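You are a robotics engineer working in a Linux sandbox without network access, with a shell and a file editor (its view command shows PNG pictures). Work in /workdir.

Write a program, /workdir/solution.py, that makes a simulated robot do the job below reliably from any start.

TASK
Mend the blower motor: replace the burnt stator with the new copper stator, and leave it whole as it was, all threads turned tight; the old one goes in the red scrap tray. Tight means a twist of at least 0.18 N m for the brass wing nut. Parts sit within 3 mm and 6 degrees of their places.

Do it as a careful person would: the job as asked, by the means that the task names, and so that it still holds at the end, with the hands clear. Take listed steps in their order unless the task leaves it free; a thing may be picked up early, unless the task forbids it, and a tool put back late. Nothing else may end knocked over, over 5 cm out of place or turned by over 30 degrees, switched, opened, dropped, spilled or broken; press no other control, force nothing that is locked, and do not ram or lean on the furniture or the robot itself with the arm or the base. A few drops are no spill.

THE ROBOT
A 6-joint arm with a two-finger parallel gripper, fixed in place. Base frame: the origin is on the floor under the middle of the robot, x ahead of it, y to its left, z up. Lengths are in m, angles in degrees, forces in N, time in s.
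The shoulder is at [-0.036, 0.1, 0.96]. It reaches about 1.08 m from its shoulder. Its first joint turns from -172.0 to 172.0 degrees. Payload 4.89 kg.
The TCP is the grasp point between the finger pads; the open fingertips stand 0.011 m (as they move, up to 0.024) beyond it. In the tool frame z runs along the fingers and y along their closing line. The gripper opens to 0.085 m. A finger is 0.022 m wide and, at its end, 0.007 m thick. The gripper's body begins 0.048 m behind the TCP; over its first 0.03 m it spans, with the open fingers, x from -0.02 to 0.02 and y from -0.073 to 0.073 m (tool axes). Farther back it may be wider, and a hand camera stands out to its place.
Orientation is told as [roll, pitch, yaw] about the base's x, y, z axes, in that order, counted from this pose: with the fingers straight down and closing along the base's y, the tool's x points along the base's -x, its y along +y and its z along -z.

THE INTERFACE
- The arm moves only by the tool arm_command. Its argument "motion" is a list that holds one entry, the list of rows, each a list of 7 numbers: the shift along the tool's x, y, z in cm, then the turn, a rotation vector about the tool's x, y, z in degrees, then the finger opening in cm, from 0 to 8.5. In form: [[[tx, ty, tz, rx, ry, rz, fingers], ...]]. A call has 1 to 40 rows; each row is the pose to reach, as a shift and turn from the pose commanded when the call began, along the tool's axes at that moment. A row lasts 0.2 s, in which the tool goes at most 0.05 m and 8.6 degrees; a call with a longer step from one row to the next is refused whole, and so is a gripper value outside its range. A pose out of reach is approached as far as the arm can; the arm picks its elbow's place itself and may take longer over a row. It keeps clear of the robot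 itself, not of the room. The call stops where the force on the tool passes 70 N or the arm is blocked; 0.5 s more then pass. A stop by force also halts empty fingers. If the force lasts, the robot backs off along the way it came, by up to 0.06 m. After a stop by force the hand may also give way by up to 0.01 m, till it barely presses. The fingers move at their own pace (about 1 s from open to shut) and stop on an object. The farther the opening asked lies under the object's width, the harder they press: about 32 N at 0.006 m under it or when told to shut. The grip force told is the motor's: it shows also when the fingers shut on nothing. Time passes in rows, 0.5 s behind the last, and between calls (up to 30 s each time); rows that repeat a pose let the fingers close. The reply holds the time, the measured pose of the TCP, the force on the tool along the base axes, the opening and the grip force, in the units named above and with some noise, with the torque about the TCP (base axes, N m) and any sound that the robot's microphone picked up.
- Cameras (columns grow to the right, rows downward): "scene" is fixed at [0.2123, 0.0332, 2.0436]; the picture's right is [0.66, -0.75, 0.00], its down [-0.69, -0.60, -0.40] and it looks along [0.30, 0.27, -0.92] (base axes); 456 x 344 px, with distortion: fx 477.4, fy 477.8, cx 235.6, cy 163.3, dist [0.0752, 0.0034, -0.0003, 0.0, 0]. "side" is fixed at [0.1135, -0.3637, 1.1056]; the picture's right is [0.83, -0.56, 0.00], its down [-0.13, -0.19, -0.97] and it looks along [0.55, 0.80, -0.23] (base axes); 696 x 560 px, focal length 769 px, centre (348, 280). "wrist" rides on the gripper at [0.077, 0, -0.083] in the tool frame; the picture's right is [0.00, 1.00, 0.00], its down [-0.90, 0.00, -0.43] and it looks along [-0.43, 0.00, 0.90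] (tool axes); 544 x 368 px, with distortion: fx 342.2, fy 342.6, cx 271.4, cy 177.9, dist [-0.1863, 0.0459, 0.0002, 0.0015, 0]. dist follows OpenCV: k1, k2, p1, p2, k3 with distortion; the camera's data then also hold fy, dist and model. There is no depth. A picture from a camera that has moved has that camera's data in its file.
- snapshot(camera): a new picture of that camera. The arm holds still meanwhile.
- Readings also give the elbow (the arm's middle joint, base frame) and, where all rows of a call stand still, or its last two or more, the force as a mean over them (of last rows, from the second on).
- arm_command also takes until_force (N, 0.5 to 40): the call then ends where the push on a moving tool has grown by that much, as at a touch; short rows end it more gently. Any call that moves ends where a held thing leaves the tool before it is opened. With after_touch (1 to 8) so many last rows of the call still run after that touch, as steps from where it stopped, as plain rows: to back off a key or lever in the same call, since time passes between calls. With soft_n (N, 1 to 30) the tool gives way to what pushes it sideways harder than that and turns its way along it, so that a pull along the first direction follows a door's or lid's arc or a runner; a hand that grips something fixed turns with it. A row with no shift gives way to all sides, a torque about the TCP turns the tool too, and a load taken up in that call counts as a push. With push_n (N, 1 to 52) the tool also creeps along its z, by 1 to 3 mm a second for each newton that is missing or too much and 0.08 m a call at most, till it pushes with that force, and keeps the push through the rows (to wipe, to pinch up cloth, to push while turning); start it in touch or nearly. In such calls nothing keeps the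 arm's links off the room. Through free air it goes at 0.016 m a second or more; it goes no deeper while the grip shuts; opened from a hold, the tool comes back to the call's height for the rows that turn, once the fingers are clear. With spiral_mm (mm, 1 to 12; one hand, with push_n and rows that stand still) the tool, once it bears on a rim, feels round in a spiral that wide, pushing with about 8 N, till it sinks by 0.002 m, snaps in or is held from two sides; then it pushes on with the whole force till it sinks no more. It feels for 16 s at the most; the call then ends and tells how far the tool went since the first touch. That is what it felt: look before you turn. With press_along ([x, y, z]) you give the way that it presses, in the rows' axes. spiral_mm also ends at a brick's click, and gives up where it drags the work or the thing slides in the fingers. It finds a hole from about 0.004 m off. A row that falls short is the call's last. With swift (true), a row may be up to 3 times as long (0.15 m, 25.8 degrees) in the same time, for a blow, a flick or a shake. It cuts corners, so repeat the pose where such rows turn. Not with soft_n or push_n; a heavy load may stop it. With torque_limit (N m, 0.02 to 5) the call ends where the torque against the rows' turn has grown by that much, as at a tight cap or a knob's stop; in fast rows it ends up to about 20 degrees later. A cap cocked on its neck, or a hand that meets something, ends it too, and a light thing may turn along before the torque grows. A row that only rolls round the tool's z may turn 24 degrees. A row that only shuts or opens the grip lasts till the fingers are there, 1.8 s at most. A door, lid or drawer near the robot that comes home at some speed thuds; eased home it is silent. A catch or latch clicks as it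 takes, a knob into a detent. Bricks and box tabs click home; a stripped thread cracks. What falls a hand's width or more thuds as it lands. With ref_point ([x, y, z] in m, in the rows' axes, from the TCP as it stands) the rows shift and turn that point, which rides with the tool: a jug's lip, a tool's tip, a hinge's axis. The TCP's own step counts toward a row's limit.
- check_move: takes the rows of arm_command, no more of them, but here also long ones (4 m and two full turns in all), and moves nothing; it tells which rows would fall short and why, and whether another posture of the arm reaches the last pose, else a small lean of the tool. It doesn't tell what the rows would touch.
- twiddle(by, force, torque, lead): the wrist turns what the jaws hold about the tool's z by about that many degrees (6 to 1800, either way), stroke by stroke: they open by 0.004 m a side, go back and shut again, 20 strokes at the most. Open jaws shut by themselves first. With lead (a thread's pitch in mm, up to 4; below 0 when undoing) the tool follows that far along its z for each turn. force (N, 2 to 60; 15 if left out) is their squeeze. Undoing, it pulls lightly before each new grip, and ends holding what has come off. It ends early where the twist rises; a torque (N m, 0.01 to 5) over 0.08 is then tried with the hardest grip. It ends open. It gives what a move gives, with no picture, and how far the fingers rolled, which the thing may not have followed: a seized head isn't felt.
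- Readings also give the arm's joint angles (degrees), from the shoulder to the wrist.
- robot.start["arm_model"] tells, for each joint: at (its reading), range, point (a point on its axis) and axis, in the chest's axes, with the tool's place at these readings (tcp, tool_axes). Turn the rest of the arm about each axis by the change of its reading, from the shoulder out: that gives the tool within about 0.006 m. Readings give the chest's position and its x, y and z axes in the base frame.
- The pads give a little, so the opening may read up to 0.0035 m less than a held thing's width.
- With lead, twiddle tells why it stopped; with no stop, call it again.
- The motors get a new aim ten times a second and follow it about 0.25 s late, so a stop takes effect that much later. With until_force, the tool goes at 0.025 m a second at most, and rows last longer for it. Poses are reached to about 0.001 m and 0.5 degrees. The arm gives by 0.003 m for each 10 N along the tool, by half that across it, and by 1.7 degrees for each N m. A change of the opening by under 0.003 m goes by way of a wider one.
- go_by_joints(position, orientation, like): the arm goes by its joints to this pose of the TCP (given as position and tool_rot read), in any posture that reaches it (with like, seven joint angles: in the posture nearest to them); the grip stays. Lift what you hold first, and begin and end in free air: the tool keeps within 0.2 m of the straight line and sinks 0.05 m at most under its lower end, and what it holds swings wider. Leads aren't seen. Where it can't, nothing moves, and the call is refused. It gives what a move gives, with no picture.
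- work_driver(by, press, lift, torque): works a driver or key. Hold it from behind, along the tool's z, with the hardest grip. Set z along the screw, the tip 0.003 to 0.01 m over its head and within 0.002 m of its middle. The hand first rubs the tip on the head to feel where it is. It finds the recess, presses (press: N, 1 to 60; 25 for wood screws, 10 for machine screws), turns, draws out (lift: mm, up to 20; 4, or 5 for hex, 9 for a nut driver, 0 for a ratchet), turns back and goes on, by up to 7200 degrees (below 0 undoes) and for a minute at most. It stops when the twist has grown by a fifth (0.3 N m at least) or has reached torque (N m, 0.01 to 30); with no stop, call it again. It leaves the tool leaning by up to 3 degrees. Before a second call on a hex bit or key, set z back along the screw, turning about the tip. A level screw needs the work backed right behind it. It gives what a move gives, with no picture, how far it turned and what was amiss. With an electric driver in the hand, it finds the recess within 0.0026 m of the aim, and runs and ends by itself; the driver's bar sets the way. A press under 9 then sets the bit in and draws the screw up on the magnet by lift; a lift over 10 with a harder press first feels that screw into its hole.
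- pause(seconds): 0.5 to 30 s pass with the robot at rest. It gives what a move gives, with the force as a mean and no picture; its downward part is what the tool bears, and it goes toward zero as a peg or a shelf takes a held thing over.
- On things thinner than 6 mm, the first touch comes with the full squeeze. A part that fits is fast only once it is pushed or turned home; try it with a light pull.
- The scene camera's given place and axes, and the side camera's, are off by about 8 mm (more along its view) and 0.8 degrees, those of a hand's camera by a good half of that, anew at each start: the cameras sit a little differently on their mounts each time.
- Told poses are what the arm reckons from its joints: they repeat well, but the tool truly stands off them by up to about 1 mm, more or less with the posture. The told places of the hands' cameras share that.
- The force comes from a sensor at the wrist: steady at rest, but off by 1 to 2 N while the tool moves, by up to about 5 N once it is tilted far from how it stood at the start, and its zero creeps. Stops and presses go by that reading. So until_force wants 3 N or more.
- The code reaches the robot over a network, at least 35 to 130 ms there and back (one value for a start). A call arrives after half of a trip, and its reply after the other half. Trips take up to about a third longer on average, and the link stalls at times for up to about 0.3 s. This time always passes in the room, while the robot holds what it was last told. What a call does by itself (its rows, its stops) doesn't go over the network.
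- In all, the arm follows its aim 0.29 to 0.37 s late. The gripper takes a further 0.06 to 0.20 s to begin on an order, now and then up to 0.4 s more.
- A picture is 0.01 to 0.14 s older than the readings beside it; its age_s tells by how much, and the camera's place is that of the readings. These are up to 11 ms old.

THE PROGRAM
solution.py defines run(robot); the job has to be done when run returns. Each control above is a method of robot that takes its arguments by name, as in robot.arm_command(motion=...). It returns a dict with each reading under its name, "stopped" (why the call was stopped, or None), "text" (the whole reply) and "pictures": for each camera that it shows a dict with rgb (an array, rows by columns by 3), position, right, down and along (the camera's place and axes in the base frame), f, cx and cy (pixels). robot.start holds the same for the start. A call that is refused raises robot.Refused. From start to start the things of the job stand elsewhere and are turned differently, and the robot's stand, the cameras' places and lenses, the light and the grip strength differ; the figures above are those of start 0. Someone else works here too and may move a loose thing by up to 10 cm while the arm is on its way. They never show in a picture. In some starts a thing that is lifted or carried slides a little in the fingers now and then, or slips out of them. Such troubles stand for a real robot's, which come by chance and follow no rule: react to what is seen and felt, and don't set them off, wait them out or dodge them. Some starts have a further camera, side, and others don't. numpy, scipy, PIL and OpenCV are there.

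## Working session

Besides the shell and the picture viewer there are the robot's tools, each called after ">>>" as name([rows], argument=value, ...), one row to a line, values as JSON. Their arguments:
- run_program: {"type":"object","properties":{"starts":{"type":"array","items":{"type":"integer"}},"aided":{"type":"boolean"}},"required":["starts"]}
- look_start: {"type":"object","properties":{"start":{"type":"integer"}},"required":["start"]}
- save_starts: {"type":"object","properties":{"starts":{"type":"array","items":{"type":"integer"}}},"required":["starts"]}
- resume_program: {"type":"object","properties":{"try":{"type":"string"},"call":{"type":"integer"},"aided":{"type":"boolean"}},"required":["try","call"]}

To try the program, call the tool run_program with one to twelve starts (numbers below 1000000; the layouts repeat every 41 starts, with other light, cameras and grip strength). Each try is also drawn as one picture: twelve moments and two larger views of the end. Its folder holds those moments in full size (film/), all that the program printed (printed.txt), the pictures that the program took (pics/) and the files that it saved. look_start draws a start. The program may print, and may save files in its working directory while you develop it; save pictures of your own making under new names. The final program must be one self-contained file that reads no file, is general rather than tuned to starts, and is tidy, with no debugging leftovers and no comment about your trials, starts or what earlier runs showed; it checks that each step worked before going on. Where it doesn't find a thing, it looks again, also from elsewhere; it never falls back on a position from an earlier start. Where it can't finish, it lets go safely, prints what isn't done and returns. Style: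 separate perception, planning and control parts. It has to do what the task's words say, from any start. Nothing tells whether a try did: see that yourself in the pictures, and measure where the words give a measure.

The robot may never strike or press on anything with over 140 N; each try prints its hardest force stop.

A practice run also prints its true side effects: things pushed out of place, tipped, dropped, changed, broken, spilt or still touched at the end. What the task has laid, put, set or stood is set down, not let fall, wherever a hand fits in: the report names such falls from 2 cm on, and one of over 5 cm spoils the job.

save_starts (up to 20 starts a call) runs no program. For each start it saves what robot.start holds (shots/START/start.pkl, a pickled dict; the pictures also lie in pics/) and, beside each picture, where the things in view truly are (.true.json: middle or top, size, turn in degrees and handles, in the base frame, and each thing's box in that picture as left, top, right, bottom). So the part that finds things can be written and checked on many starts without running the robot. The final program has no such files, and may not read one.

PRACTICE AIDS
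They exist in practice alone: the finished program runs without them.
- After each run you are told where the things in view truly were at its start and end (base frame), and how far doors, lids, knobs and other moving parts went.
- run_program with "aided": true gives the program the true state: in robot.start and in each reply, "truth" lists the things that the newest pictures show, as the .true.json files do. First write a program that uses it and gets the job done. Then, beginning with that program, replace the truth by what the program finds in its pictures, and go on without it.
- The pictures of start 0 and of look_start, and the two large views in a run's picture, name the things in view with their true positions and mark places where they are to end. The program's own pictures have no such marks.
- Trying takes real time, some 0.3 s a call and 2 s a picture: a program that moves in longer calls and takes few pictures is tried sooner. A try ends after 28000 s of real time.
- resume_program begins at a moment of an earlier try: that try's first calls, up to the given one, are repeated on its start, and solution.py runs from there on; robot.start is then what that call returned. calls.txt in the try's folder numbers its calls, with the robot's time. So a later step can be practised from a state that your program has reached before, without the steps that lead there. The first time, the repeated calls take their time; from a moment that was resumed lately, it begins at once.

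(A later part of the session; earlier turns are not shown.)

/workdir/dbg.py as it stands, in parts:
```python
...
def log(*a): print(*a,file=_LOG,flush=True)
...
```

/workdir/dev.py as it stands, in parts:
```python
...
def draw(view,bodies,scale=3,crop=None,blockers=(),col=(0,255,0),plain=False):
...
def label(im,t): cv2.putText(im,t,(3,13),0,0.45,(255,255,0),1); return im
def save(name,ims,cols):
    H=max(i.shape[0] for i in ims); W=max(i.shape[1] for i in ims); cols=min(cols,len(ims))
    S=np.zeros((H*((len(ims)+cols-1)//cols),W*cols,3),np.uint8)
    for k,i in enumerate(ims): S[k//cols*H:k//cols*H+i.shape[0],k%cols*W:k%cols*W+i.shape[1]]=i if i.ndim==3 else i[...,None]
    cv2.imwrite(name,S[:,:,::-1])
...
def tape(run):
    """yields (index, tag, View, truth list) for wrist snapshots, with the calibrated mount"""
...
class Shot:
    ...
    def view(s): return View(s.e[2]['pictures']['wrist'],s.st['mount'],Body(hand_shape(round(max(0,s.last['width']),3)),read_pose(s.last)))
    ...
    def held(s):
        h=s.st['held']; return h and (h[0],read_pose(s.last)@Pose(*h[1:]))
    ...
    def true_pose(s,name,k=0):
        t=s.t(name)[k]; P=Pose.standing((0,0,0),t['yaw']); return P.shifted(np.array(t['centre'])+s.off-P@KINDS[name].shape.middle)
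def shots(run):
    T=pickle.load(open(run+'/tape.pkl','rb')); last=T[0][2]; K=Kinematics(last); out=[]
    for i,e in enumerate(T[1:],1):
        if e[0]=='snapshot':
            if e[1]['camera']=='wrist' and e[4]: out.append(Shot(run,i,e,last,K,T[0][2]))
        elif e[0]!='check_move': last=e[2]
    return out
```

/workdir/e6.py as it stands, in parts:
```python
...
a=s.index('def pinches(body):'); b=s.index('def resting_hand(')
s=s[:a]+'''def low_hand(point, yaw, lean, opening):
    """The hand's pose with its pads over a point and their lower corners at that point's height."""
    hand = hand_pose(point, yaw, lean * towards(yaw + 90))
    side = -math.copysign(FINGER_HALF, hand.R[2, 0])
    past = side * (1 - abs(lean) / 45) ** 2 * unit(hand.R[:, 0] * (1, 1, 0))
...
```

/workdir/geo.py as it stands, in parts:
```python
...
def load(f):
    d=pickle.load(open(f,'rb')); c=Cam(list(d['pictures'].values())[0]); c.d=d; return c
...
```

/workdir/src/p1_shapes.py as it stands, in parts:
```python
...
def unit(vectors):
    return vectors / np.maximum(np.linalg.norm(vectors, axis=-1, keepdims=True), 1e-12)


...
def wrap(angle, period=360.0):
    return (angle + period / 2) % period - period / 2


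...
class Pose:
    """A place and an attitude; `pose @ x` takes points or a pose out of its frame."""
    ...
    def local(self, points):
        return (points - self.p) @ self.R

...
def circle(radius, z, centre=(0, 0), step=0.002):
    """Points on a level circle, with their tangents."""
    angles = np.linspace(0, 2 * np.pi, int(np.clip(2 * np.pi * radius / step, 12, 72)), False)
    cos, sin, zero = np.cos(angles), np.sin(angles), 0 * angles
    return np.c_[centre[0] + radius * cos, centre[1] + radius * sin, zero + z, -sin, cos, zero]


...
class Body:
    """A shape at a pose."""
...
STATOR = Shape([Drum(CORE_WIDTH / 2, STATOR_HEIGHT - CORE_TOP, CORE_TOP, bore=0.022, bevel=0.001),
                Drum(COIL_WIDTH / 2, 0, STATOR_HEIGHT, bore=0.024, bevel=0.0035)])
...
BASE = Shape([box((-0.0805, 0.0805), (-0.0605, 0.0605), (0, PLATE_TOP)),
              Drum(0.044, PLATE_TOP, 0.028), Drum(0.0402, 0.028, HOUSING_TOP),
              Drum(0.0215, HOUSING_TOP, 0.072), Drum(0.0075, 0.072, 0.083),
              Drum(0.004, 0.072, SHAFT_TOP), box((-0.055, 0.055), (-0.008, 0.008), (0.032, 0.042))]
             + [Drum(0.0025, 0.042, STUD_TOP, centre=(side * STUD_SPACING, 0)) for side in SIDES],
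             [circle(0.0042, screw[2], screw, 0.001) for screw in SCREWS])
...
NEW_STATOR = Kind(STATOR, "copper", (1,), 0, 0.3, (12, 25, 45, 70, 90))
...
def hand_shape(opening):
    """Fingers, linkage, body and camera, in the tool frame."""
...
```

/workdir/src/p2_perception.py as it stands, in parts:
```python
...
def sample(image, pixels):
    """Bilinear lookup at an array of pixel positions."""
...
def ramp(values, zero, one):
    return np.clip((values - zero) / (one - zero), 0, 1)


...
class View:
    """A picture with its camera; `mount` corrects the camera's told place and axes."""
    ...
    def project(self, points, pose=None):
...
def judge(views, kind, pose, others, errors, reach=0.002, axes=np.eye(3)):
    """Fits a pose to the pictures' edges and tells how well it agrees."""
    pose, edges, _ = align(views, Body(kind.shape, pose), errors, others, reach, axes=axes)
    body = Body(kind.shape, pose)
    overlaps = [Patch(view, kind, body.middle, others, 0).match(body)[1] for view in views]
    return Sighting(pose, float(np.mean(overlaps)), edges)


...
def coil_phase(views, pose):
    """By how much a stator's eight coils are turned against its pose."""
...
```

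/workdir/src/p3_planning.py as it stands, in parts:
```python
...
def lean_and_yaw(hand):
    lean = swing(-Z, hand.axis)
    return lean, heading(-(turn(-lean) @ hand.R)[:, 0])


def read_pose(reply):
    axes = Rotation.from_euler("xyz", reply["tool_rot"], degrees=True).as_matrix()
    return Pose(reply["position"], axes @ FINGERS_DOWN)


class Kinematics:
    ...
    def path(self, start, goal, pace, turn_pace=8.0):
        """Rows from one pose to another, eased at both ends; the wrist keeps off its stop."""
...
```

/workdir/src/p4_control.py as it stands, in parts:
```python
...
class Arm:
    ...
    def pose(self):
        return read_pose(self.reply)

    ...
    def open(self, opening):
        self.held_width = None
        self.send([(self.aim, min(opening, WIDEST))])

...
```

```bash
cd /workdir && cat dev.py | head -80; cat t40.py; ls runs | tr '\n' ' ' | cut -c1-3000; df -h . | tail -1
```

```text
import sys,pickle,glob,time
sys.path.insert(0,'/workdir')
exec(''.join(open(f).read() for f in sorted(glob.glob('/workdir/src/p[0-9]_*.py'))))
np.set_printoptions(precision=4,suppress=True,linewidth=170)
def draw(view,bodies,scale=3,crop=None,blockers=(),col=(0,255,0),plain=False):
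    pts=[]
    for b in bodies:
        P,_=visible_outline(view,b,blockers); pts.append(view.project(b.pose@P))
    pts=np.vstack(pts) if pts else np.zeros((0,2))
    if crop is None: crop=(0,0,view.rgb.shape[1],view.rgb.shape[0])
    elif np.isscalar(crop):
        c=np.clip(view.project(bodies[0].middle),crop,np.array(view.rgb.shape[1::-1])-crop).astype(int); crop=(c[0]-crop,c[1]-crop,c[0]+crop,c[1]+crop)
    im=cv2.resize(view.rgb[crop[1]:crop[3],crop[0]:crop[2]],None,fx=scale,fy=scale,interpolation=cv2.INTER_CUBIC)
    if not plain:
      for p in pts: cv2.circle(im,tuple(np.round(((p-crop[:2]+0.5)*scale-0.5)*16).astype(int)),12 if scale>2 else 6,col,-1,cv2.LINE_AA,4)
    return im
def label(im,t): cv2.putText(im,t,(3,13),0,0.45,(255,255,0),1); return im
def save(name,ims,cols):
    H=max(i.shape[0] for i in ims); W=max(i.shape[1] for i in ims); cols=min(cols,len(ims))
    S=np.zeros((H*((len(ims)+cols-1)//cols),W*cols,3),np.uint8)
    for k,i in enumerate(ims): S[k//cols*H:k//cols*H+i.shape[0],k%cols*W:k%cols*W+i.shape[1]]=i if i.ndim==3 else i[...,None]
    cv2.imwrite(name,S[:,:,::-1])
def oldview(f,mount=np.zeros(6)):
    d=pickle.load(open(f,'rb')); a=d['arm']
    hand=Body(hand_shape(round(a['width'],3)),Pose(a['position'],Rotation.from_euler('xyz',a['tool_rot'],degrees=True).as_matrix()@np.diag([-1,1,-1.])))
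    name,pic=list(d['pictures'].items())[0]
    v=View(pic,mount,hand if name=='wrist' else None); v.d=d; v.T={t['name']:t for t in d.get('truth',[])}; return v
def tape(run):
    """yields (index, tag, View, truth list) for wrist snapshots, with the calibrated mount"""
    import re
    T=pickle.load(open(run+'/tape.pkl','rb')); L=open(run+'/log.txt').read()
    m=re.search(r'^CAL \d+ \[(.*?)\] (\S+) (\S+) \[(.*?)\]',L,re.M)
    off=np.array(m[1].split(),float)/1000; mount=np.array(m[4].split(),float)
    t=[t for t in T[0][2]['truth'] if 'shield' in t['name']][0]; M=Pose.standing(np.array([*t['centre'][:2],0.735])+off,t['yaw']+float(m[2]))
    last=T[0][2]; out=[]
    for i,e in enumerate(T[1:],1):
        if e[0]=='snapshot':
            if e[1]['camera']=='wrist': out.append((i,e[3],(lambda e=e,last=last: View(e[2]['pictures']['wrist'],mount,Body(hand_shape(round(max(0,last['width']),3)),read_pose(last)))),e[2].get('truth',[])))
        elif e[0]!='check_move': last=e[2]
    return M,off,out
TN={'right nut':'nut','left nut':'nut','end shield':'shield','old stator':'burnt','new stator':'copper','tray':'scrap'}
class Shot:
    def __init__(s,run,i,e,last,K,T0):
        s.run,s.i,s.e,s.last,s.K,s.tag,s.st=run,i,e,last,K,e[3],e[4]; s.truth=e[2].get('truth',[])
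        t=[t for t in T0.get('truth',[]) if 'shield' in t['name']]
        s.off=s.st['motor'][0]-[*t[0]['centre'][:2],0.735] if t else np.zeros(3)
        s.id=run.split('/')[-1].replace('_start','s')+':%d'%i
    def view(s): return View(s.e[2]['pictures']['wrist'],s.st['mount'],Body(hand_shape(round(max(0,s.last['width']),3)),read_pose(s.last)))
    def place(s):
        W=Workplace(s.K,Pose(*s.st['motor']))
        for n in list(W.bodies):
            if n in KINDS: W.forget(n)
        for n,p in s.st['bodies'].items():
            if n in KINDS: W.note(n,Pose(*p))
        W.seated=set(s.st['seated']); return W
    def held(s):
        h=s.st['held']; return h and (h[0],read_pose(s.last)@Pose(*h[1:]))
    def t(s,name): return [t for t in s.truth if TN[name] in t['name'] and 'tray' not in t['name']]
    def true_pose(s,name,k=0):
        t=s.t(name)[k]; P=Pose.standing((0,0,0),t['yaw']); return P.shifted(np.array(t['centre'])+s.off-P@KINDS[name].shape.middle)
def shots(run):
    T=pickle.load(open(run+'/tape.pkl','rb')); last=T[0][2]; K=Kinematics(last); out=[]
    for i,e in enumerate(T[1:],1):
        if e[0]=='snapshot':
            if e[1]['camera']=='wrist' and e[4]: out.append(Shot(run,i,e,last,K,T[0][2]))
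        elif e[0]!='check_move': last=e[2]
    return out
exec(open('dev.py').read())
run,name,crop=sys.argv[1],sys.argv[2],int(sys.argv[3])
S={s.i:s for s in shots('runs/'+run)}
ims=[]
for i in map(int,sys.argv[4:]):
    if i not in S: print('no',i); continue
    s=S[i]; W=s.place(); b=W.bodies.get(name)
    print(i,s.tag,[(W.motor.local(np.array(t['centre'])+s.off).round(4),t.get('tilt'),t['yaw']) for t in s.t(name)], b and (W.motor.local(b.middle).round(4), round(b.bottom-W.level,4)))
    ims.append(label(draw(s.view(),[b] if b else [],180/crop if crop else 0.8,crop or None,blockers=W.others(name)),str(i)))
save('v/a.png',ims,4 if crop else 3)
002_start1 004_start0 005_start0 006_start0 007_start0 008_start0 009_start0 010_start0 011_start0 012_start0 013_start0 014_start10 014_start13 014_start17 014_start2 014_start5 014_start8 015_start10 016_start10 016_start13 016_start17 016_start19 016_start2 016_start22 016_start25 016_start5 017_start0 017_start5 017_start8 018_start1 018_start12 018_start20 018_start24 018_start3 018_start7 019_start0 019_start5 020_start0 021_start0 022_start0 023_start0 024_start1 024_start15 024_start16 024_start2 024_start20 024_start8 025_start11 025_start14 025_start16 025_start20 025_start21 025_start26 025_start29 025_start3 025_start4 025_start6 025_start7 025_start9 026_start10 026_start12 026_start13 026_start17 026_start18 026_start19 026_start20 026_start22 026_start23 026_start24 026_start26 026_start6 027_start0 027_start1 027_start2 027_start25 027_start27 027_start28 027_start3 027_start4 027_start5 027_start7 027_start8 027_start9 028_start46 028_start63 029_start0 029_start1 029_start12 029_start22 029_start3 029_start5 029_start7 029_start8 030_start0 030_start12 030_start13 030_start2 030_start22 030_start27 030_start3 030_start5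 030_start8 030_start9 031_start41 031_start42 031_start44 031_start45 031_start48 031_start49 031_start50 031_start52 031_start55 031_start56 031_start57 031_start62 032_start1 032_start10 032_start11 032_start14 032_start15 032_start17 032_start18 032_start20 032_start24 032_start4 032_start6 032_start7 033_start10 033_start11 033_start13 033_start14 033_start15 033_start17 033_start19 033_start2 033_start24 033_start27 033_start4 033_start7 034_start0 034_start12 034_start15 034_start17 034_start22 034_start3 034_start5 034_start7 035_start0 035_start12 035_start15 035_start22 035_start3 035_start7 036_start24 037_start64 037_start65 037_start66 037_start67 037_start68 037_start69 038_start82 038_start83 038_start84 038_start85 038_start86 038_start87 038_start88 038_start89 038_start90 038_start91 038_start92 038_start93 
/dev/vda        252G   11G   71G  14% /
```

```bash
cd /workdir && cat > t57.py <<'EOF'
exec(open('dev.py').read())
for run in sys.argv[1:]:
    T=pickle.load(open('runs/'+run+'/tape.pkl','rb')); prev=None; last=T[0][2]
    my=[t for t in last['truth'] if 'shield' in t['name']][0]['yaw']
    print('==',run)
    for i,e in enumerate(T[1:],1):
        if e[0]=='arm_command': last=e[2]
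        ts=[t for t in e[2].get('truth',[]) if 'copper' in t['name']]
        if ts:
            t=ts[0]; key=(t['yaw'],tuple(t['centre']))
            if key!=prev: print(i,e[0],e[3],t['centre'],t['yaw'],t.get('tilt'),'err %.1f'%wrap(t['yaw']-my,45),'hand yaw %.1f'%lean_and_yaw(read_pose(last))[1])
            prev=key
EOF
python3 t57.py 038_start93 038_start90 | cut -c1-170
```

```text
== 038_start93
1 snapshot survey.places_to_search.look_from_above [0.761, 0.523, 0.754] -158.0 0 err 22.0 hand yaw -0.0
161 arm_command pick.lift.feel [0.761, 0.523, 0.754] -157.0 0 err -22.0 hand yaw 34.6
177 arm_command pick.lift.feel [0.76, 0.523, 0.797] -154.0 0 err -19.0 hand yaw 21.2
178 arm_command carry.go.move [0.761, 0.523, 0.895] -154.0 0 err -19.0 hand yaw 21.2
179 arm_command carry.go.move [0.68, 0.63, 0.896] -130.0 0 err 5.0 hand yaw 44.8
181 arm_command fit_new_stator.lower_over_shaft.move [0.68, 0.63, 0.898] -130.0 1 err 5.0 hand yaw 44.8
182 arm_command fit_new_stator.lower_over_shaft.feel [0.681, 0.631, 0.802] -130.0 1 err 5.0 hand yaw 44.8
183 arm_command lower_over_shaft.let_go.open [0.68, 0.63, 0.797] -130.0 0 err 5.0 hand yaw 44.8
== 038_start90
1 snapshot survey.places_to_search.look_from_above [0.638, 0.518, 0.754] -153.0 0 err -18.0 hand yaw 0.0
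150 arm_command pick.lift.feel [0.638, 0.518, 0.8] -153.0 0 err -18.0 hand yaw 24.4
151 arm_command carry.go.move [0.637, 0.518, 0.898] -153.0 0 err -18.0 hand yaw 24.4
152 arm_command carry.go.move [0.68, 0.631, 0.898] -132.0 0 err 3.0 hand yaw 45.0
153 snapshot fit_new_stator.lower_over_shaft.look_at_load [0.68, 0.631, 0.898] -133.0 0 err 2.0 hand yaw 45.0
154 arm_command fit_new_stator.lower_over_shaft.move [0.68, 0.63, 0.897] -133.0 1 err 2.0 hand yaw 44.9
155 arm_command fit_new_stator.lower_over_shaft.feel [0.68, 0.63, 0.802] -133.0 1 err 2.0 hand yaw 44.9
156 arm_command lower_over_shaft.let_go.open [0.68, 0.63, 0.797] -132.0 0 err 3.0 hand yaw 44.9
```

```bash
cd /workdir && grep -nE "snap|PHASE|STEP" runs/038_start90/log.txt | sed -n '/new stator call/,/end shield call/p' | head -30; cat > t58.py <<'EOF'
exec(open('dev.py').read())
ims=[]
for run in ['038_start90','038_start93']:
    S=[s for s in shots('runs/'+run) if 'new stator' in s.st['bodies'] and s.t('new stator')]
    ex=[s for s in S if 'examine' in s.tag and np.linalg.norm(s.view().project(s.true_pose('new stator')@(0.02*Z))-(272,178))<40]
    for s in ex[-2:]:
        ims.append(label(draw(s.view(),[Body(STATOR,s.true_pose('new stator'))],3,85,plain=True),s.id))
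    s=[s for s in shots('runs/'+run) if 'look_at_load' in s.tag and s.held()[0]=='new stator'][-1]
    ims.append(label(draw(s.view(),[Body(STATOR,s.held()[1])],1.5,170,plain=True),s.id))
save('v/a.png',ims,3)
EOF
python3 t58.py
```

```text
1:STEP find the motor, the tray and the new stator call 0 t 0.0
2:  1 snap scene survey.places_to_search.look_from_above
4:  3 snap wrist _p.survey
6:  5 snap wrist _p.survey
8:  7 snap wrist _p.survey
10:  9 snap wrist _p.survey
12:  11 snap wrist _p.survey
14:  13 snap wrist _p.survey
16:  15 snap wrist _p.survey
19:  17 snap wrist _p.survey.look_at
22:STEP take the right nut off call 17 t 27.7
24:  19 snap wrist take_nut_off.locate.examine
26:  21 snap wrist take_nut_off.locate.examine
70:STEP take the left nut off call 60 t 158.9
72:  62 snap wrist take_nut_off.locate.examine
74:  64 snap wrist take_nut_off.locate.examine
123:STEP take the end shield off call 109 t 307.5
135:STEP put the old stator in the tray call 119 t 334.5
137:  121 snap wrist scrap_old_stator.locate.examine
139:  123 snap wrist scrap_old_stator.locate.examine
148:  130 snap wrist _p.scrap_old_stator.confirm
155:  136 snap wrist scrap_old_stator.locate.examine
157:  138 snap wrist scrap_old_stator.locate.examine
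159:STEP fit the new stator call 138 t 373.5
161:  140 snap wrist fit_new_stator.locate.examine
163:  142 snap wrist fit_new_stator.locate.examine
165:PHASE err [-0.9 -0.6 -1.5] tilt 0/0 dyaw -2.5
167:  144 snap wrist pick_anyhow.pick.confirm
171:  147 snap wrist pick_anyhow.pick.confirm
179:  153 snap wrist fit_new_stator.lower_over_shaft.look_at_load
```

View /workdir/v/a.png

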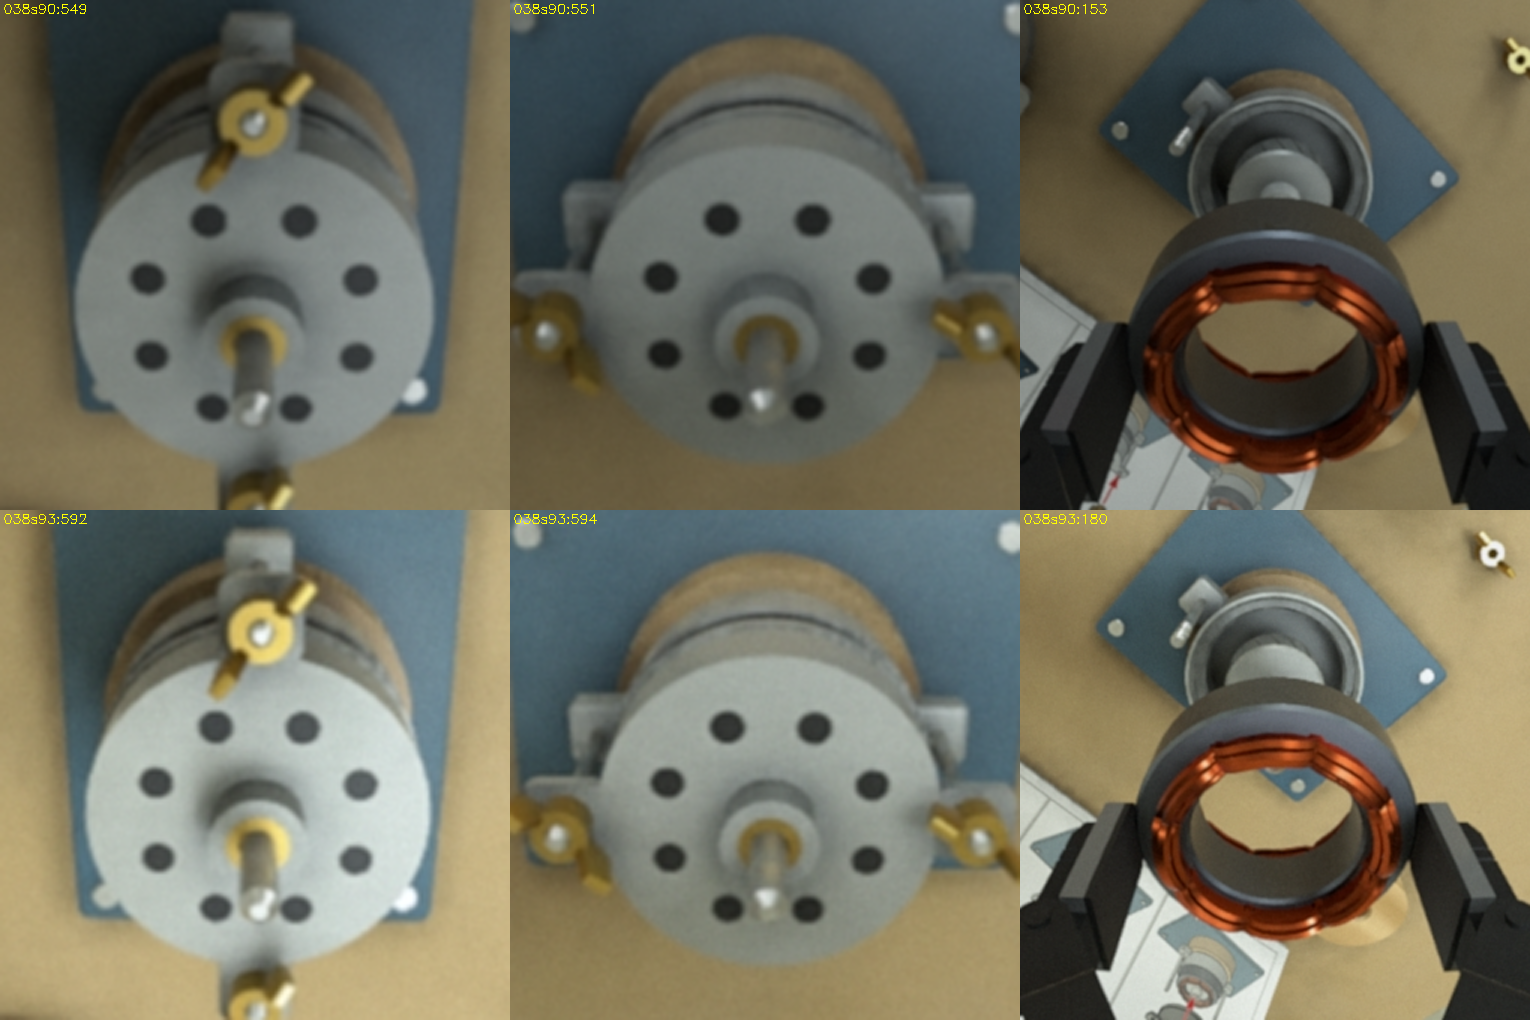

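```bash
cd /workdir && cat > t59.py <<'EOF'
exec(open('dev.py').read())
import os
D=[]
for run in sorted(glob.glob('runs/03[1238]_start*'))+sorted(glob.glob('runs/030_start*')):
    if not os.path.exists(run+'/tape.pkl'): continue
    S=shots(run)
    for k,s in enumerate(S):
        if 'look_at_load' in s.tag and s.held() and s.held()[0]=='new stator' and s.t('new stator'):
            D.append(dict(id=s.id,pic=s.e[2]['pictures']['wrist'],mount=s.st['mount'],last=dict(position=s.last['position'],tool_rot=s.last['tool_rot'],width=s.last['width']),held=(s.held()[1].p,s.held()[1].R),truth=s.t('new stator')[0],motor=s.st['motor']))
pickle.dump(D,open('v/held.pkl','wb')); print(len(D))
EOF
python3 t59.py; cat > t60.py <<'EOF'
exec(open('dev.py').read())
D=pickle.load(open('v/held.pkl','rb')); out=[]; C=[]
for d in D:
    hand=read_pose(d['last']); v=View(d['pic'],d['mount'],Body(hand_shape(round(d['last']['width'],3)),hand))
    seen=judge([v],NEW_STATOR,Pose(*d['held']),[Body(BASE,Pose(*d['motor']))],np.array([0.001,0.0002,0.0012,0,1.5,0]),axes=hand.R)
    P=seen.pose; true=wrap(d['truth']['yaw']-P.yaw,45); est=coil_phase([v],P)
    out.append((true,est)); C.append((d['id'],v,P,true))
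    print(d['id'],'true %.1f est %.1f'%(true,est),d['truth'].get('tilt'))
o=np.array(out); print('before',o[:,0].mean(),o[:,0].std(),abs(o[:,0]).max(),'after',(o[:,1]-o[:,0]).mean(),(o[:,1]-o[:,0]).std(),abs(o[:,1]-o[:,0]).max())
EOF
python3 t60.py | tail -70
```

```text
45
031s41:164 true -0.7 est 1.6 0
031s42:161 true -0.7 est 0.1 0
031s44:150 true 0.8 est 2.0 1
031s45:169 true 2.3 est 0.9 0
031s48:151 true -0.9 est -2.6 0
031s49:151 true 4.0 est 4.8 0
031s50:148 true -0.6 est -2.2 0
031s52:148 true 1.3 est 2.6 0
031s55:152 true -0.1 est 3.0 0
031s56:153 true 1.9 est 2.4 0
031s57:149 true -0.0 est 0.7 0
031s62:152 true 0.9 est 1.8 0
032s11:188 true 1.1 est 0.5 0
032s14:270 true -0.1 est 2.2 180
032s15:263 true 0.9 est 1.2 0
032s17:238 true 1.0 est 0.2 0
032s18:229 true -1.0 est -0.1 1
032s20:186 true 0.1 est 3.3 0
032s24:264 true -1.9 est -0.6 0
032s4:218 true -0.7 est -0.1 180
032s7:215 true -0.1 est 2.7 0
033s10:257 true 0.9 est 1.5 180
033s11:166 true 1.1 est 2.5 0
033s13:182 true 0.1 est -2.5 0
033s14:252 true 0.1 est 3.0 0
033s15:242 true 1.0 est 1.5 0
033s17:270 true -0.9 est 1.4 0
033s2:236 true 1.1 est 6.8 0
033s24:220 true -1.1 est 0.5 0
033s27:371 true -0.7 est 4.1 180
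033s4:226 true 1.1 est -0.5 0
033s7:203 true -0.3 est 2.2 0
038s82:154 true 0.0 est -0.9 0
038s82:193 true 0.9 est 4.8 0
038s83:155 true -1.1 est -0.8 0
038s84:152 true 2.1 est 0.7 0
038s85:155 true 1.1 est 1.4 0
038s86:151 true 1.2 est -0.3 0
038s87:152 true -1.0 est 1.4 0
038s88:153 true 0.1 est 0.5 1
038s89:147 true -1.2 est 2.4 0
038s90:153 true 2.0 est 1.6 0
038s91:147 true -0.0 est -0.5 0
038s92:151 true 1.9 est 4.7 0
038s93:180 true 5.2 est 7.9 0
before 0.47041131427705307 1.3557195587990567 5.202678825131784 after 1.0321771457539202 1.8321323506327547 5.683948894879535
```

```bash
cd /workdir && cat > t61.py <<'EOF'
exec(open('dev.py').read())
D=pickle.load(open('v/held.pkl','rb')); C=[]
for d in D:
    hand=read_pose(d['last']); v=View(d['pic'],d['mount'],Body(hand_shape(round(d['last']['width'],3)),hand))
    seen=judge([v],NEW_STATOR,Pose(*d['held']),[Body(BASE,Pose(*d['motor']))],np.array([0.001,0.0002,0.0012,0,1.5,0]),axes=hand.R)
    P=seen.pose; true=wrap(d['truth']['yaw']-P.yaw,45); C.append((d['id'],v,P,true))
ims=[]
for id,v,P,true in [C[k] for k in (0,5,27,29,33,44)]:
    im=draw(v,[Body(STATOR,P)],2,130,plain=True); ims.append(label(im,id+' %.1f'%true))
save('v/a.png',ims,3)
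res=[]
for r in np.arange(0.021,0.034,0.0005):
  for z in (0.031,0.033,0.035,0.037):
    rim=circle(r,z,step=0.001)[:,:3]; ang=np.arctan2(rim[:,1],rim[:,0])
    for side in ('near','far','all'):
        w=[]
        for id,v,P,true in C:
            c=sample(v.tones.copper,v.project(P@rim)); rip=c-uniform_filter1d(c,len(rim)//8,mode='wrap')
            f=rim[:,:2]@unit(P.local(v.pose.p)[:2])/r
            wt={'near':np.maximum(0,f),'far':np.maximum(0,-f),'all':1}[side]
            w.append(np.sum(wt*rip*np.exp(8j*(ang-np.radians(true)))))
        w=np.array(w); sgn=np.sign(w.real.mean()); e=np.degrees(np.angle(w*sgn))/8
        res.append((e.std(),e.mean(),abs(e).max(),r,z,side,sgn,abs(w).mean()))
for x in sorted(res)[:14]: print('sd %.2f mean %.2f max %.1f r %.4f z %.3f %s %d amp %.2f'%x)
EOF
python3 t61.py
```

```text
sd 0.00 mean 0.00 max 0.0 r 0.0315 z 0.037 far 0 amp 0.00
sd 0.00 mean 0.00 max 0.0 r 0.0320 z 0.037 far 0 amp 0.00
sd 0.00 mean 0.00 max 0.0 r 0.0325 z 0.035 far 0 amp 0.00
sd 0.00 mean 0.00 max 0.0 r 0.0325 z 0.037 far 0 amp 0.00
sd 0.00 mean 0.00 max 0.0 r 0.0330 z 0.033 near 0 amp 0.00
sd 0.00 mean 0.00 max 0.0 r 0.0330 z 0.035 far 0 amp 0.00
sd 0.00 mean 0.00 max 0.0 r 0.0330 z 0.037 far 0 amp 0.00
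sd 0.00 mean 0.00 max 0.0 r 0.0335 z 0.033 near 0 amp 0.00
sd 0.00 mean 0.00 max 0.0 r 0.0335 z 0.035 far 0 amp 0.00
sd 0.00 mean 0.00 max 0.0 r 0.0335 z 0.037 far 0 amp 0.00
sd 0.91 mean 0.20 max 4.8 r 0.0320 z 0.035 far 1 amp 0.00
sd 0.97 mean 0.15 max 6.6 r 0.0335 z 0.031 near 1 amp 0.00
sd 1.05 mean 0.22 max 2.3 r 0.0295 z 0.035 far 1 amp 5.16
sd 1.15 mean 0.05 max 2.5 r 0.0275 z 0.037 far 1 amp 4.64
```

View /workdir/v/a.png

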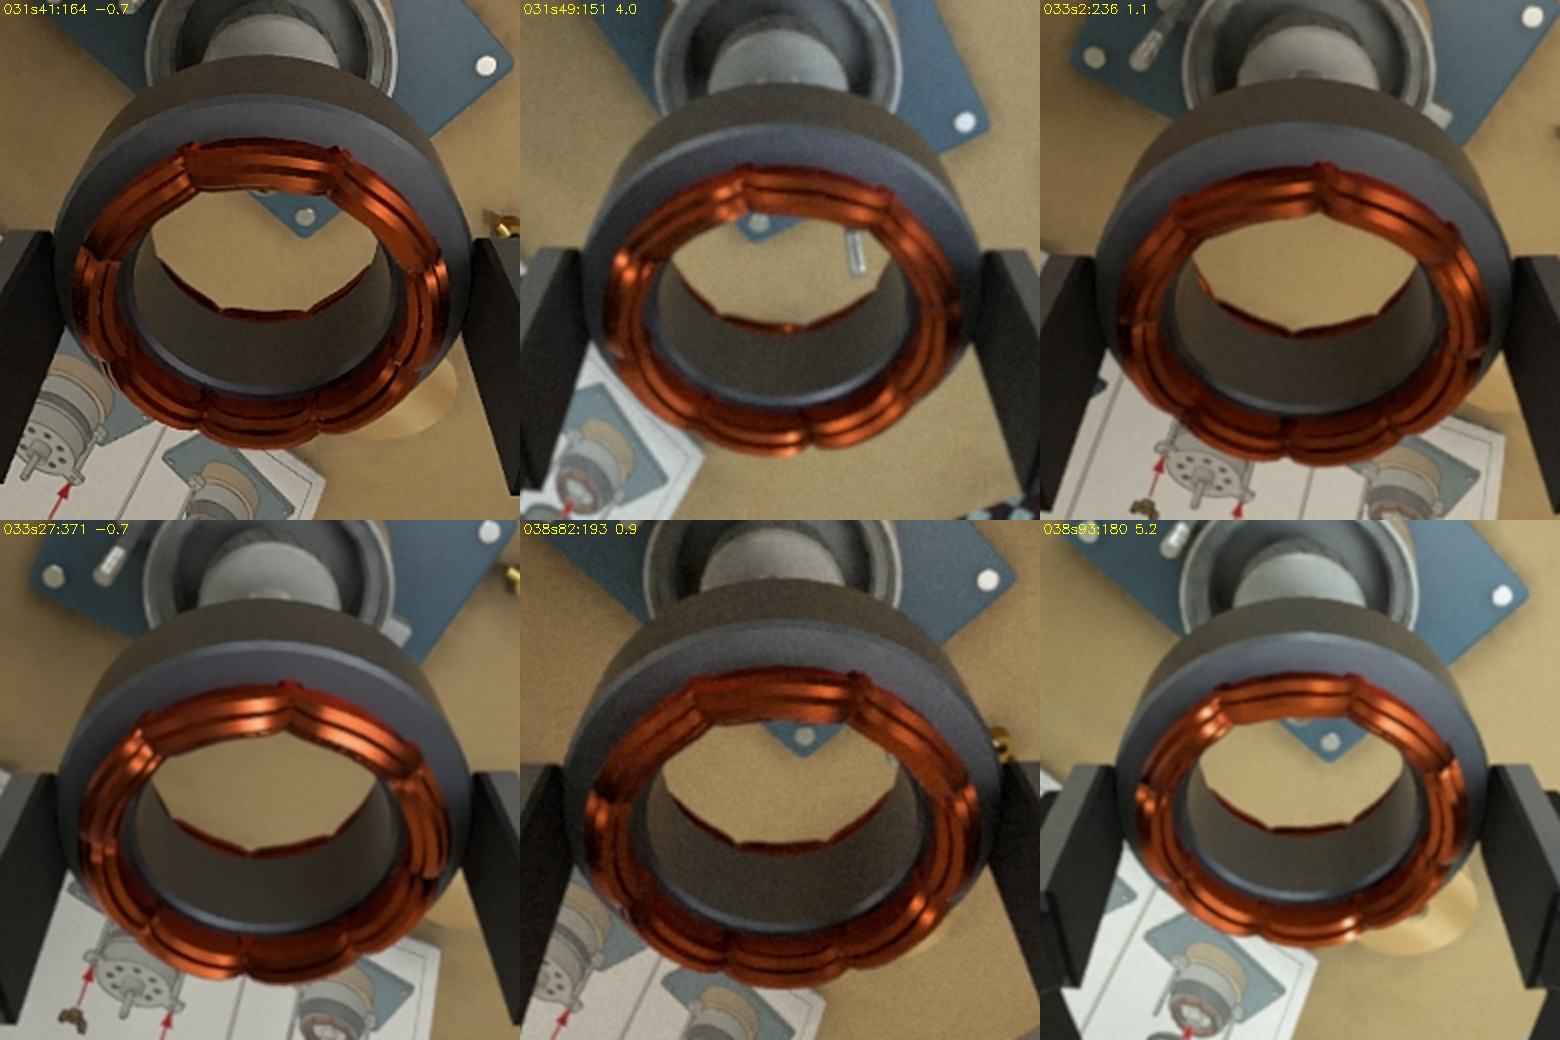

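```bash
cd /workdir && cat > t62.py <<'EOF'
exec(open('dev.py').read())
import os
B=[]
for run in sorted(glob.glob('runs/03[01238]_start*')):
    if not os.path.exists(run+'/tape.pkl'): continue
    S=shots(run)
    for k,s in enumerate(S[:-2]):
        a,b,c=S[k:k+3]
        if 'examine' in a.tag and 'examine' in b.tag and b.i==a.i+2 and 'confirm' in c.tag and 'new stator' in c.st['bodies'] and 'new stator' not in c.st['seated'] and b.t('new stator'):
            P=Pose(*c.st['bodies']['new stator'])
            if P.tilt<0.1 and np.linalg.norm(b.view().project(P@(0.02*Z))-(272,178))<50 and np.linalg.norm(a.view().project(P@(0.02*Z))-(272,178))<50 and np.linalg.norm(P@(0.019*Z)-b.off-b.t('new stator')[0]['centre'])<0.003:
                B.append(dict(id=b.id,views=[(x.e[2]['pictures']['wrist'],x.st['mount']) for x in (a,b)],P=(P.p,P.R),true=wrap(b.t('new stator')[0]['yaw']-P.yaw,45)))
pickle.dump(B,open('v/bench.pkl','wb')); print(len(B))
EOF
python3 t62.py; cat > t63.py <<'EOF'
exec(open('dev.py').read())
D=pickle.load(open('v/held.pkl','rb')); H=[]
for d in D:
    hand=read_pose(d['last']); v=View(d['pic'],d['mount'],Body(hand_shape(round(d['last']['width'],3)),hand))
    P=judge([v],NEW_STATOR,Pose(*d['held']),[Body(BASE,Pose(*d['motor']))],np.array([0.001,0.0002,0.0012,0,1.5,0]),axes=hand.R).pose
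    H.append((d['id'],[v],P,wrap(d['truth']['yaw']-P.yaw,45)))
B=[(b['id'],[View(*x) for x in b['views']],Pose(*b['P']),b['true']) for b in pickle.load(open('v/bench.pkl','rb'))]
t=np.array([b[3] for b in B]); print('bench now',t.mean(),t.std(),abs(t).max())
N=144; ang=np.arange(N)*2*np.pi/N; way=np.c_[np.cos(ang),np.sin(ang),0*ang]
def measures(v):
    if not hasattr(v,'M'):
        s=v.smooth; lg=np.log(s+6); red=lg[...,0]-lg[...,1]
        v.M={'copper':v.tones.copper,'red':np.float32(ramp(red,0.2,0.8)),'red2':np.float32(ramp(red,0.15,0.55))}
    return v.M
def waves(C,m,r0,r1,z,side,pw):
    out=[]
    pts=way[None]*np.arange(r0,r1,0.00025)[:,None,None]+z*Z
    for id,vs,P,true in C:
        w=0
        for v in vs:
            c=sample(measures(v)[m],v.project(P@pts)).mean(0); rip=c-uniform_filter1d(c,N//8,mode='wrap')
            f=way[:,:2]@unit(P.local(v.pose.p)[:2])
            wt={'near':np.maximum(0,f)**pw,'far':np.maximum(0,-f)**pw,'all':1}[side]
            w+=np.sum(wt*rip*np.exp(8j*(ang-np.radians(true))))
        out.append(w)
    return np.array(out)
if __name__=='__main__':
  res=[]
  for m in ('copper','red','red2'):
    for r0,r1,z,side in [(0.027,0.033,0.0355,'far'),(0.028,0.034,0.0345,'far'),(0.026,0.032,0.037,'far'),(0.020,0.027,0.037,'near'),(0.019,0.026,0.036,'near'),(0.027,0.033,0.0355,'all'),(0.028,0.034,0.031,'near'),(0.019,0.026,0.031,'far'),(0.017,0.025,0.003,'far')]:
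      for pw in (0.5,1,2):
        row=[]
        for C in (H,B):
            w=waves(C,m,r0,r1,z,side,pw); sgn=np.sign(w.real.mean()); e=np.degrees(np.angle(w*sgn))/8
            row+=[e.std(),e.mean(),abs(e).max(),w.real.mean()]
        res.append((*row,m,r0,r1,z,side,pw))
  f='held sd %.2f mean %.2f max %.1f amp %.2f | bench sd %.2f mean %.2f max %.1f amp %.2f %s %.3f %.3f z %.4f %s %.1f'
  for x in sorted(res)[:12]: print(f%x)
  print()
  for x in sorted(res,key=lambda x:x[4])[:8]: print(f%x)
EOF
python3 t63.py
```

```text
100
bench now 0.44102105181840423 1.085011057576684 3.9177285413112486
held sd 0.83 mean 0.22 max 2.0 amp 3.42 | bench sd 1.53 mean -0.73 max 9.5 amp 3.63 red2 0.028 0.034 z 0.0345 far 0.5
held sd 0.84 mean 0.21 max 1.9 amp 3.37 | bench sd 1.64 mean -0.78 max 10.3 amp 3.50 red2 0.027 0.033 z 0.0355 far 0.5
held sd 0.84 mean 0.21 max 2.0 amp 3.03 | bench sd 1.60 mean -0.68 max 10.5 amp 3.22 red2 0.028 0.034 z 0.0345 far 1.0
held sd 0.85 mean 0.21 max 2.1 amp 2.99 | bench sd 1.70 mean -0.71 max 11.1 amp 3.11 red2 0.027 0.033 z 0.0355 far 1.0
held sd 0.85 mean 0.21 max 2.1 amp 2.57 | bench sd 1.71 mean -0.61 max 11.6 amp 2.72 red2 0.028 0.034 z 0.0345 far 2.0
held sd 0.86 mean 0.09 max 1.7 amp 2.90 | bench sd 1.53 mean -0.87 max 9.8 amp 3.12 red 0.026 0.032 z 0.0370 far 0.5
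held sd 0.87 mean 0.06 max 1.7 amp 2.56 | bench sd 1.63 mean -0.86 max 10.8 amp 2.75 red 0.026 0.032 z 0.0370 far 1.0
held sd 0.87 mean 0.20 max 2.3 amp 2.52 | bench sd 1.80 mean -0.65 max 12.1 amp 2.63 red2 0.027 0.033 z 0.0355 far 2.0
held sd 0.89 mean 0.04 max 1.8 amp 2.15 | bench sd 1.77 mean -0.86 max 11.9 amp 2.30 red 0.026 0.032 z 0.0370 far 2.0
held sd 0.89 mean 0.25 max 2.2 amp 3.12 | bench sd 1.63 mean -0.64 max 10.6 amp 3.34 red2 0.026 0.032 z 0.0370 far 0.5
held sd 0.91 mean 0.23 max 2.4 amp 2.77 | bench sd 1.71 mean -0.61 max 11.4 amp 2.97 red2 0.026 0.032 z 0.0370 far 1.0
held sd 0.92 mean -0.05 max 2.0 amp 3.28 | bench sd 1.54 mean -1.12 max 9.5 amp 3.26 red 0.027 0.033 z 0.0355 far 0.5

held sd 0.97 mean -0.09 max 2.5 amp 3.36 | bench sd 1.42 mean -1.06 max 8.7 amp 3.37 red 0.028 0.034 z 0.0345 far 0.5
held sd 1.01 mean 0.12 max 2.6 amp 3.72 | bench sd 1.43 mean -1.08 max 8.0 amp 4.18 copper 0.028 0.034 z 0.0345 far 0.5
held sd 0.99 mean -0.12 max 2.6 amp 2.96 | bench sd 1.50 mean -1.00 max 9.8 amp 2.97 red 0.028 0.034 z 0.0345 far 1.0
held sd 1.02 mean 0.13 max 2.5 amp 3.23 | bench sd 1.50 mean -1.02 max 9.0 amp 3.72 copper 0.028 0.034 z 0.0345 far 1.0
held sd 0.83 mean 0.22 max 2.0 amp 3.42 | bench sd 1.53 mean -0.73 max 9.5 amp 3.63 red2 0.028 0.034 z 0.0345 far 0.5
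held sd 0.86 mean 0.09 max 1.7 amp 2.90 | bench sd 1.53 mean -0.87 max 9.8 amp 3.12 red 0.026 0.032 z 0.0370 far 0.5
held sd 0.92 mean -0.05 max 2.0 amp 3.28 | bench sd 1.54 mean -1.12 max 9.5 amp 3.26 red 0.027 0.033 z 0.0355 far 0.5
held sd 1.00 mean 0.09 max 2.1 amp 3.63 | bench sd 1.55 mean -1.18 max 8.8 amp 4.02 copper 0.027 0.033 z 0.0355 far 0.5
```

```bash
cd /workdir && cat > t64.py <<'EOF'
src=open('t63.py').read().split("if __name__")[0]; exec(src)
w=waves(B,'red2',0.028,0.034,0.0345,'far',0.5); e=np.degrees(np.angle(w))/8
o=np.argsort(-abs(e))[:6]; ims=[]
for k in o: 
    print(B[k][0],e[k].round(1),abs(w[k]).round(2),round(B[k][3],1))
for k in o[:4]:
    for v in B[k][1]: ims.append(label(draw(v,[Body(STATOR,B[k][2])],2,85),B[k][0]))
save('v/a.png',ims,4)
f='held sd %.2f mean %.2f max %.1f amp %.2f | bench sd %.2f mean %.2f max %.1f amp %.2f'
for m in ('copper','red','red2'):
  for a in [(0.020,0.027,0.037,'near'),(0.019,0.026,0.036,'near'),(0.028,0.034,0.031,'near'),(0.017,0.025,0.003,'far'),(0.019,0.026,0.031,'far')]:
    row=[]
    for C in (H,B):
        w=waves(C,m,*a,1); sgn=np.sign(w.real.mean()); e=np.degrees(np.angle(w*sgn))/8; row+=[e.std(),e.mean(),abs(e).max(),w.real.mean()]
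    print(f%tuple(row),m,a)
EOF
python3 t64.py
```

```text
bench now 0.44102105181840423 1.085011057576684 3.9177285413112486
033s27:340 -9.5 3.56 2.6
030s22:486 -5.0 6.93 2.6
038s82:164 4.3 2.38 -0.6
033s11:155 -3.1 2.23 1.2
032s11:177 -2.9 2.46 1.3
031s45:158 -2.8 2.88 2.4
held sd 3.49 mean -0.48 max 11.4 amp 0.78 | bench sd 1.93 mean 1.23 max 7.2 amp 1.71 copper (0.02, 0.027, 0.037, 'near')
held sd 3.14 mean -0.61 max 8.3 amp 0.78 | bench sd 1.71 mean 0.90 max 5.6 amp 1.83 copper (0.019, 0.026, 0.036, 'near')
held sd 3.38 mean 0.62 max 8.0 amp -0.65 | bench sd 3.36 mean -0.60 max 8.4 amp -1.35 copper (0.028, 0.034, 0.031, 'near')
held sd 4.84 mean -0.30 max 12.3 amp 0.82 | bench sd 4.96 mean 0.02 max 21.5 amp 0.61 copper (0.017, 0.025, 0.003, 'far')
held sd 13.71 mean -0.19 max 22.4 amp 0.03 | bench sd 3.75 mean -0.48 max 15.7 amp -0.83 copper (0.019, 0.026, 0.031, 'far')
held sd 3.99 mean -0.85 max 9.2 amp 0.72 | bench sd 2.04 mean 1.35 max 7.5 amp 1.31 red (0.02, 0.027, 0.037, 'near')
held sd 3.59 mean -0.91 max 9.8 amp 0.70 | bench sd 1.83 mean 0.83 max 5.7 amp 1.40 red (0.019, 0.026, 0.036, 'near')
held sd 2.42 mean -0.26 max 4.8 amp -0.83 | bench sd 2.07 mean -0.69 max 6.6 amp -1.59 red (0.028, 0.034, 0.031, 'near')
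held sd 4.67 mean -0.29 max 12.2 amp 0.78 | bench sd 4.13 mean 0.26 max 22.3 amp 0.74 red (0.017, 0.025, 0.003, 'far')
held sd 4.49 mean -0.74 max 8.9 amp -0.30 | bench sd 4.02 mean -0.98 max 15.7 amp -0.86 red (0.019, 0.026, 0.031, 'far')
held sd 5.88 mean -1.25 max 17.3 amp 0.67 | bench sd 2.15 mean 0.73 max 5.6 amp 1.39 red2 (0.02, 0.027, 0.037, 'near')
held sd 5.32 mean -1.18 max 15.9 amp 0.71 | bench sd 2.07 mean 0.42 max 5.4 amp 1.50 red2 (0.019, 0.026, 0.036, 'near')
held sd 2.34 mean -0.17 max 5.3 amp -0.78 | bench sd 1.80 mean 0.14 max 5.1 amp -1.37 red2 (0.028, 0.034, 0.031, 'near')
held sd 4.36 mean -0.07 max 11.1 amp 0.94 | bench sd 3.93 mean 0.46 max 22.4 amp 1.18 red2 (0.017, 0.025, 0.003, 'far')
held sd 5.36 mean -0.92 max 11.4 amp -0.26 | bench sd 4.03 mean -1.09 max 15.5 amp -0.83 red2 (0.019, 0.026, 0.031, 'far')
```

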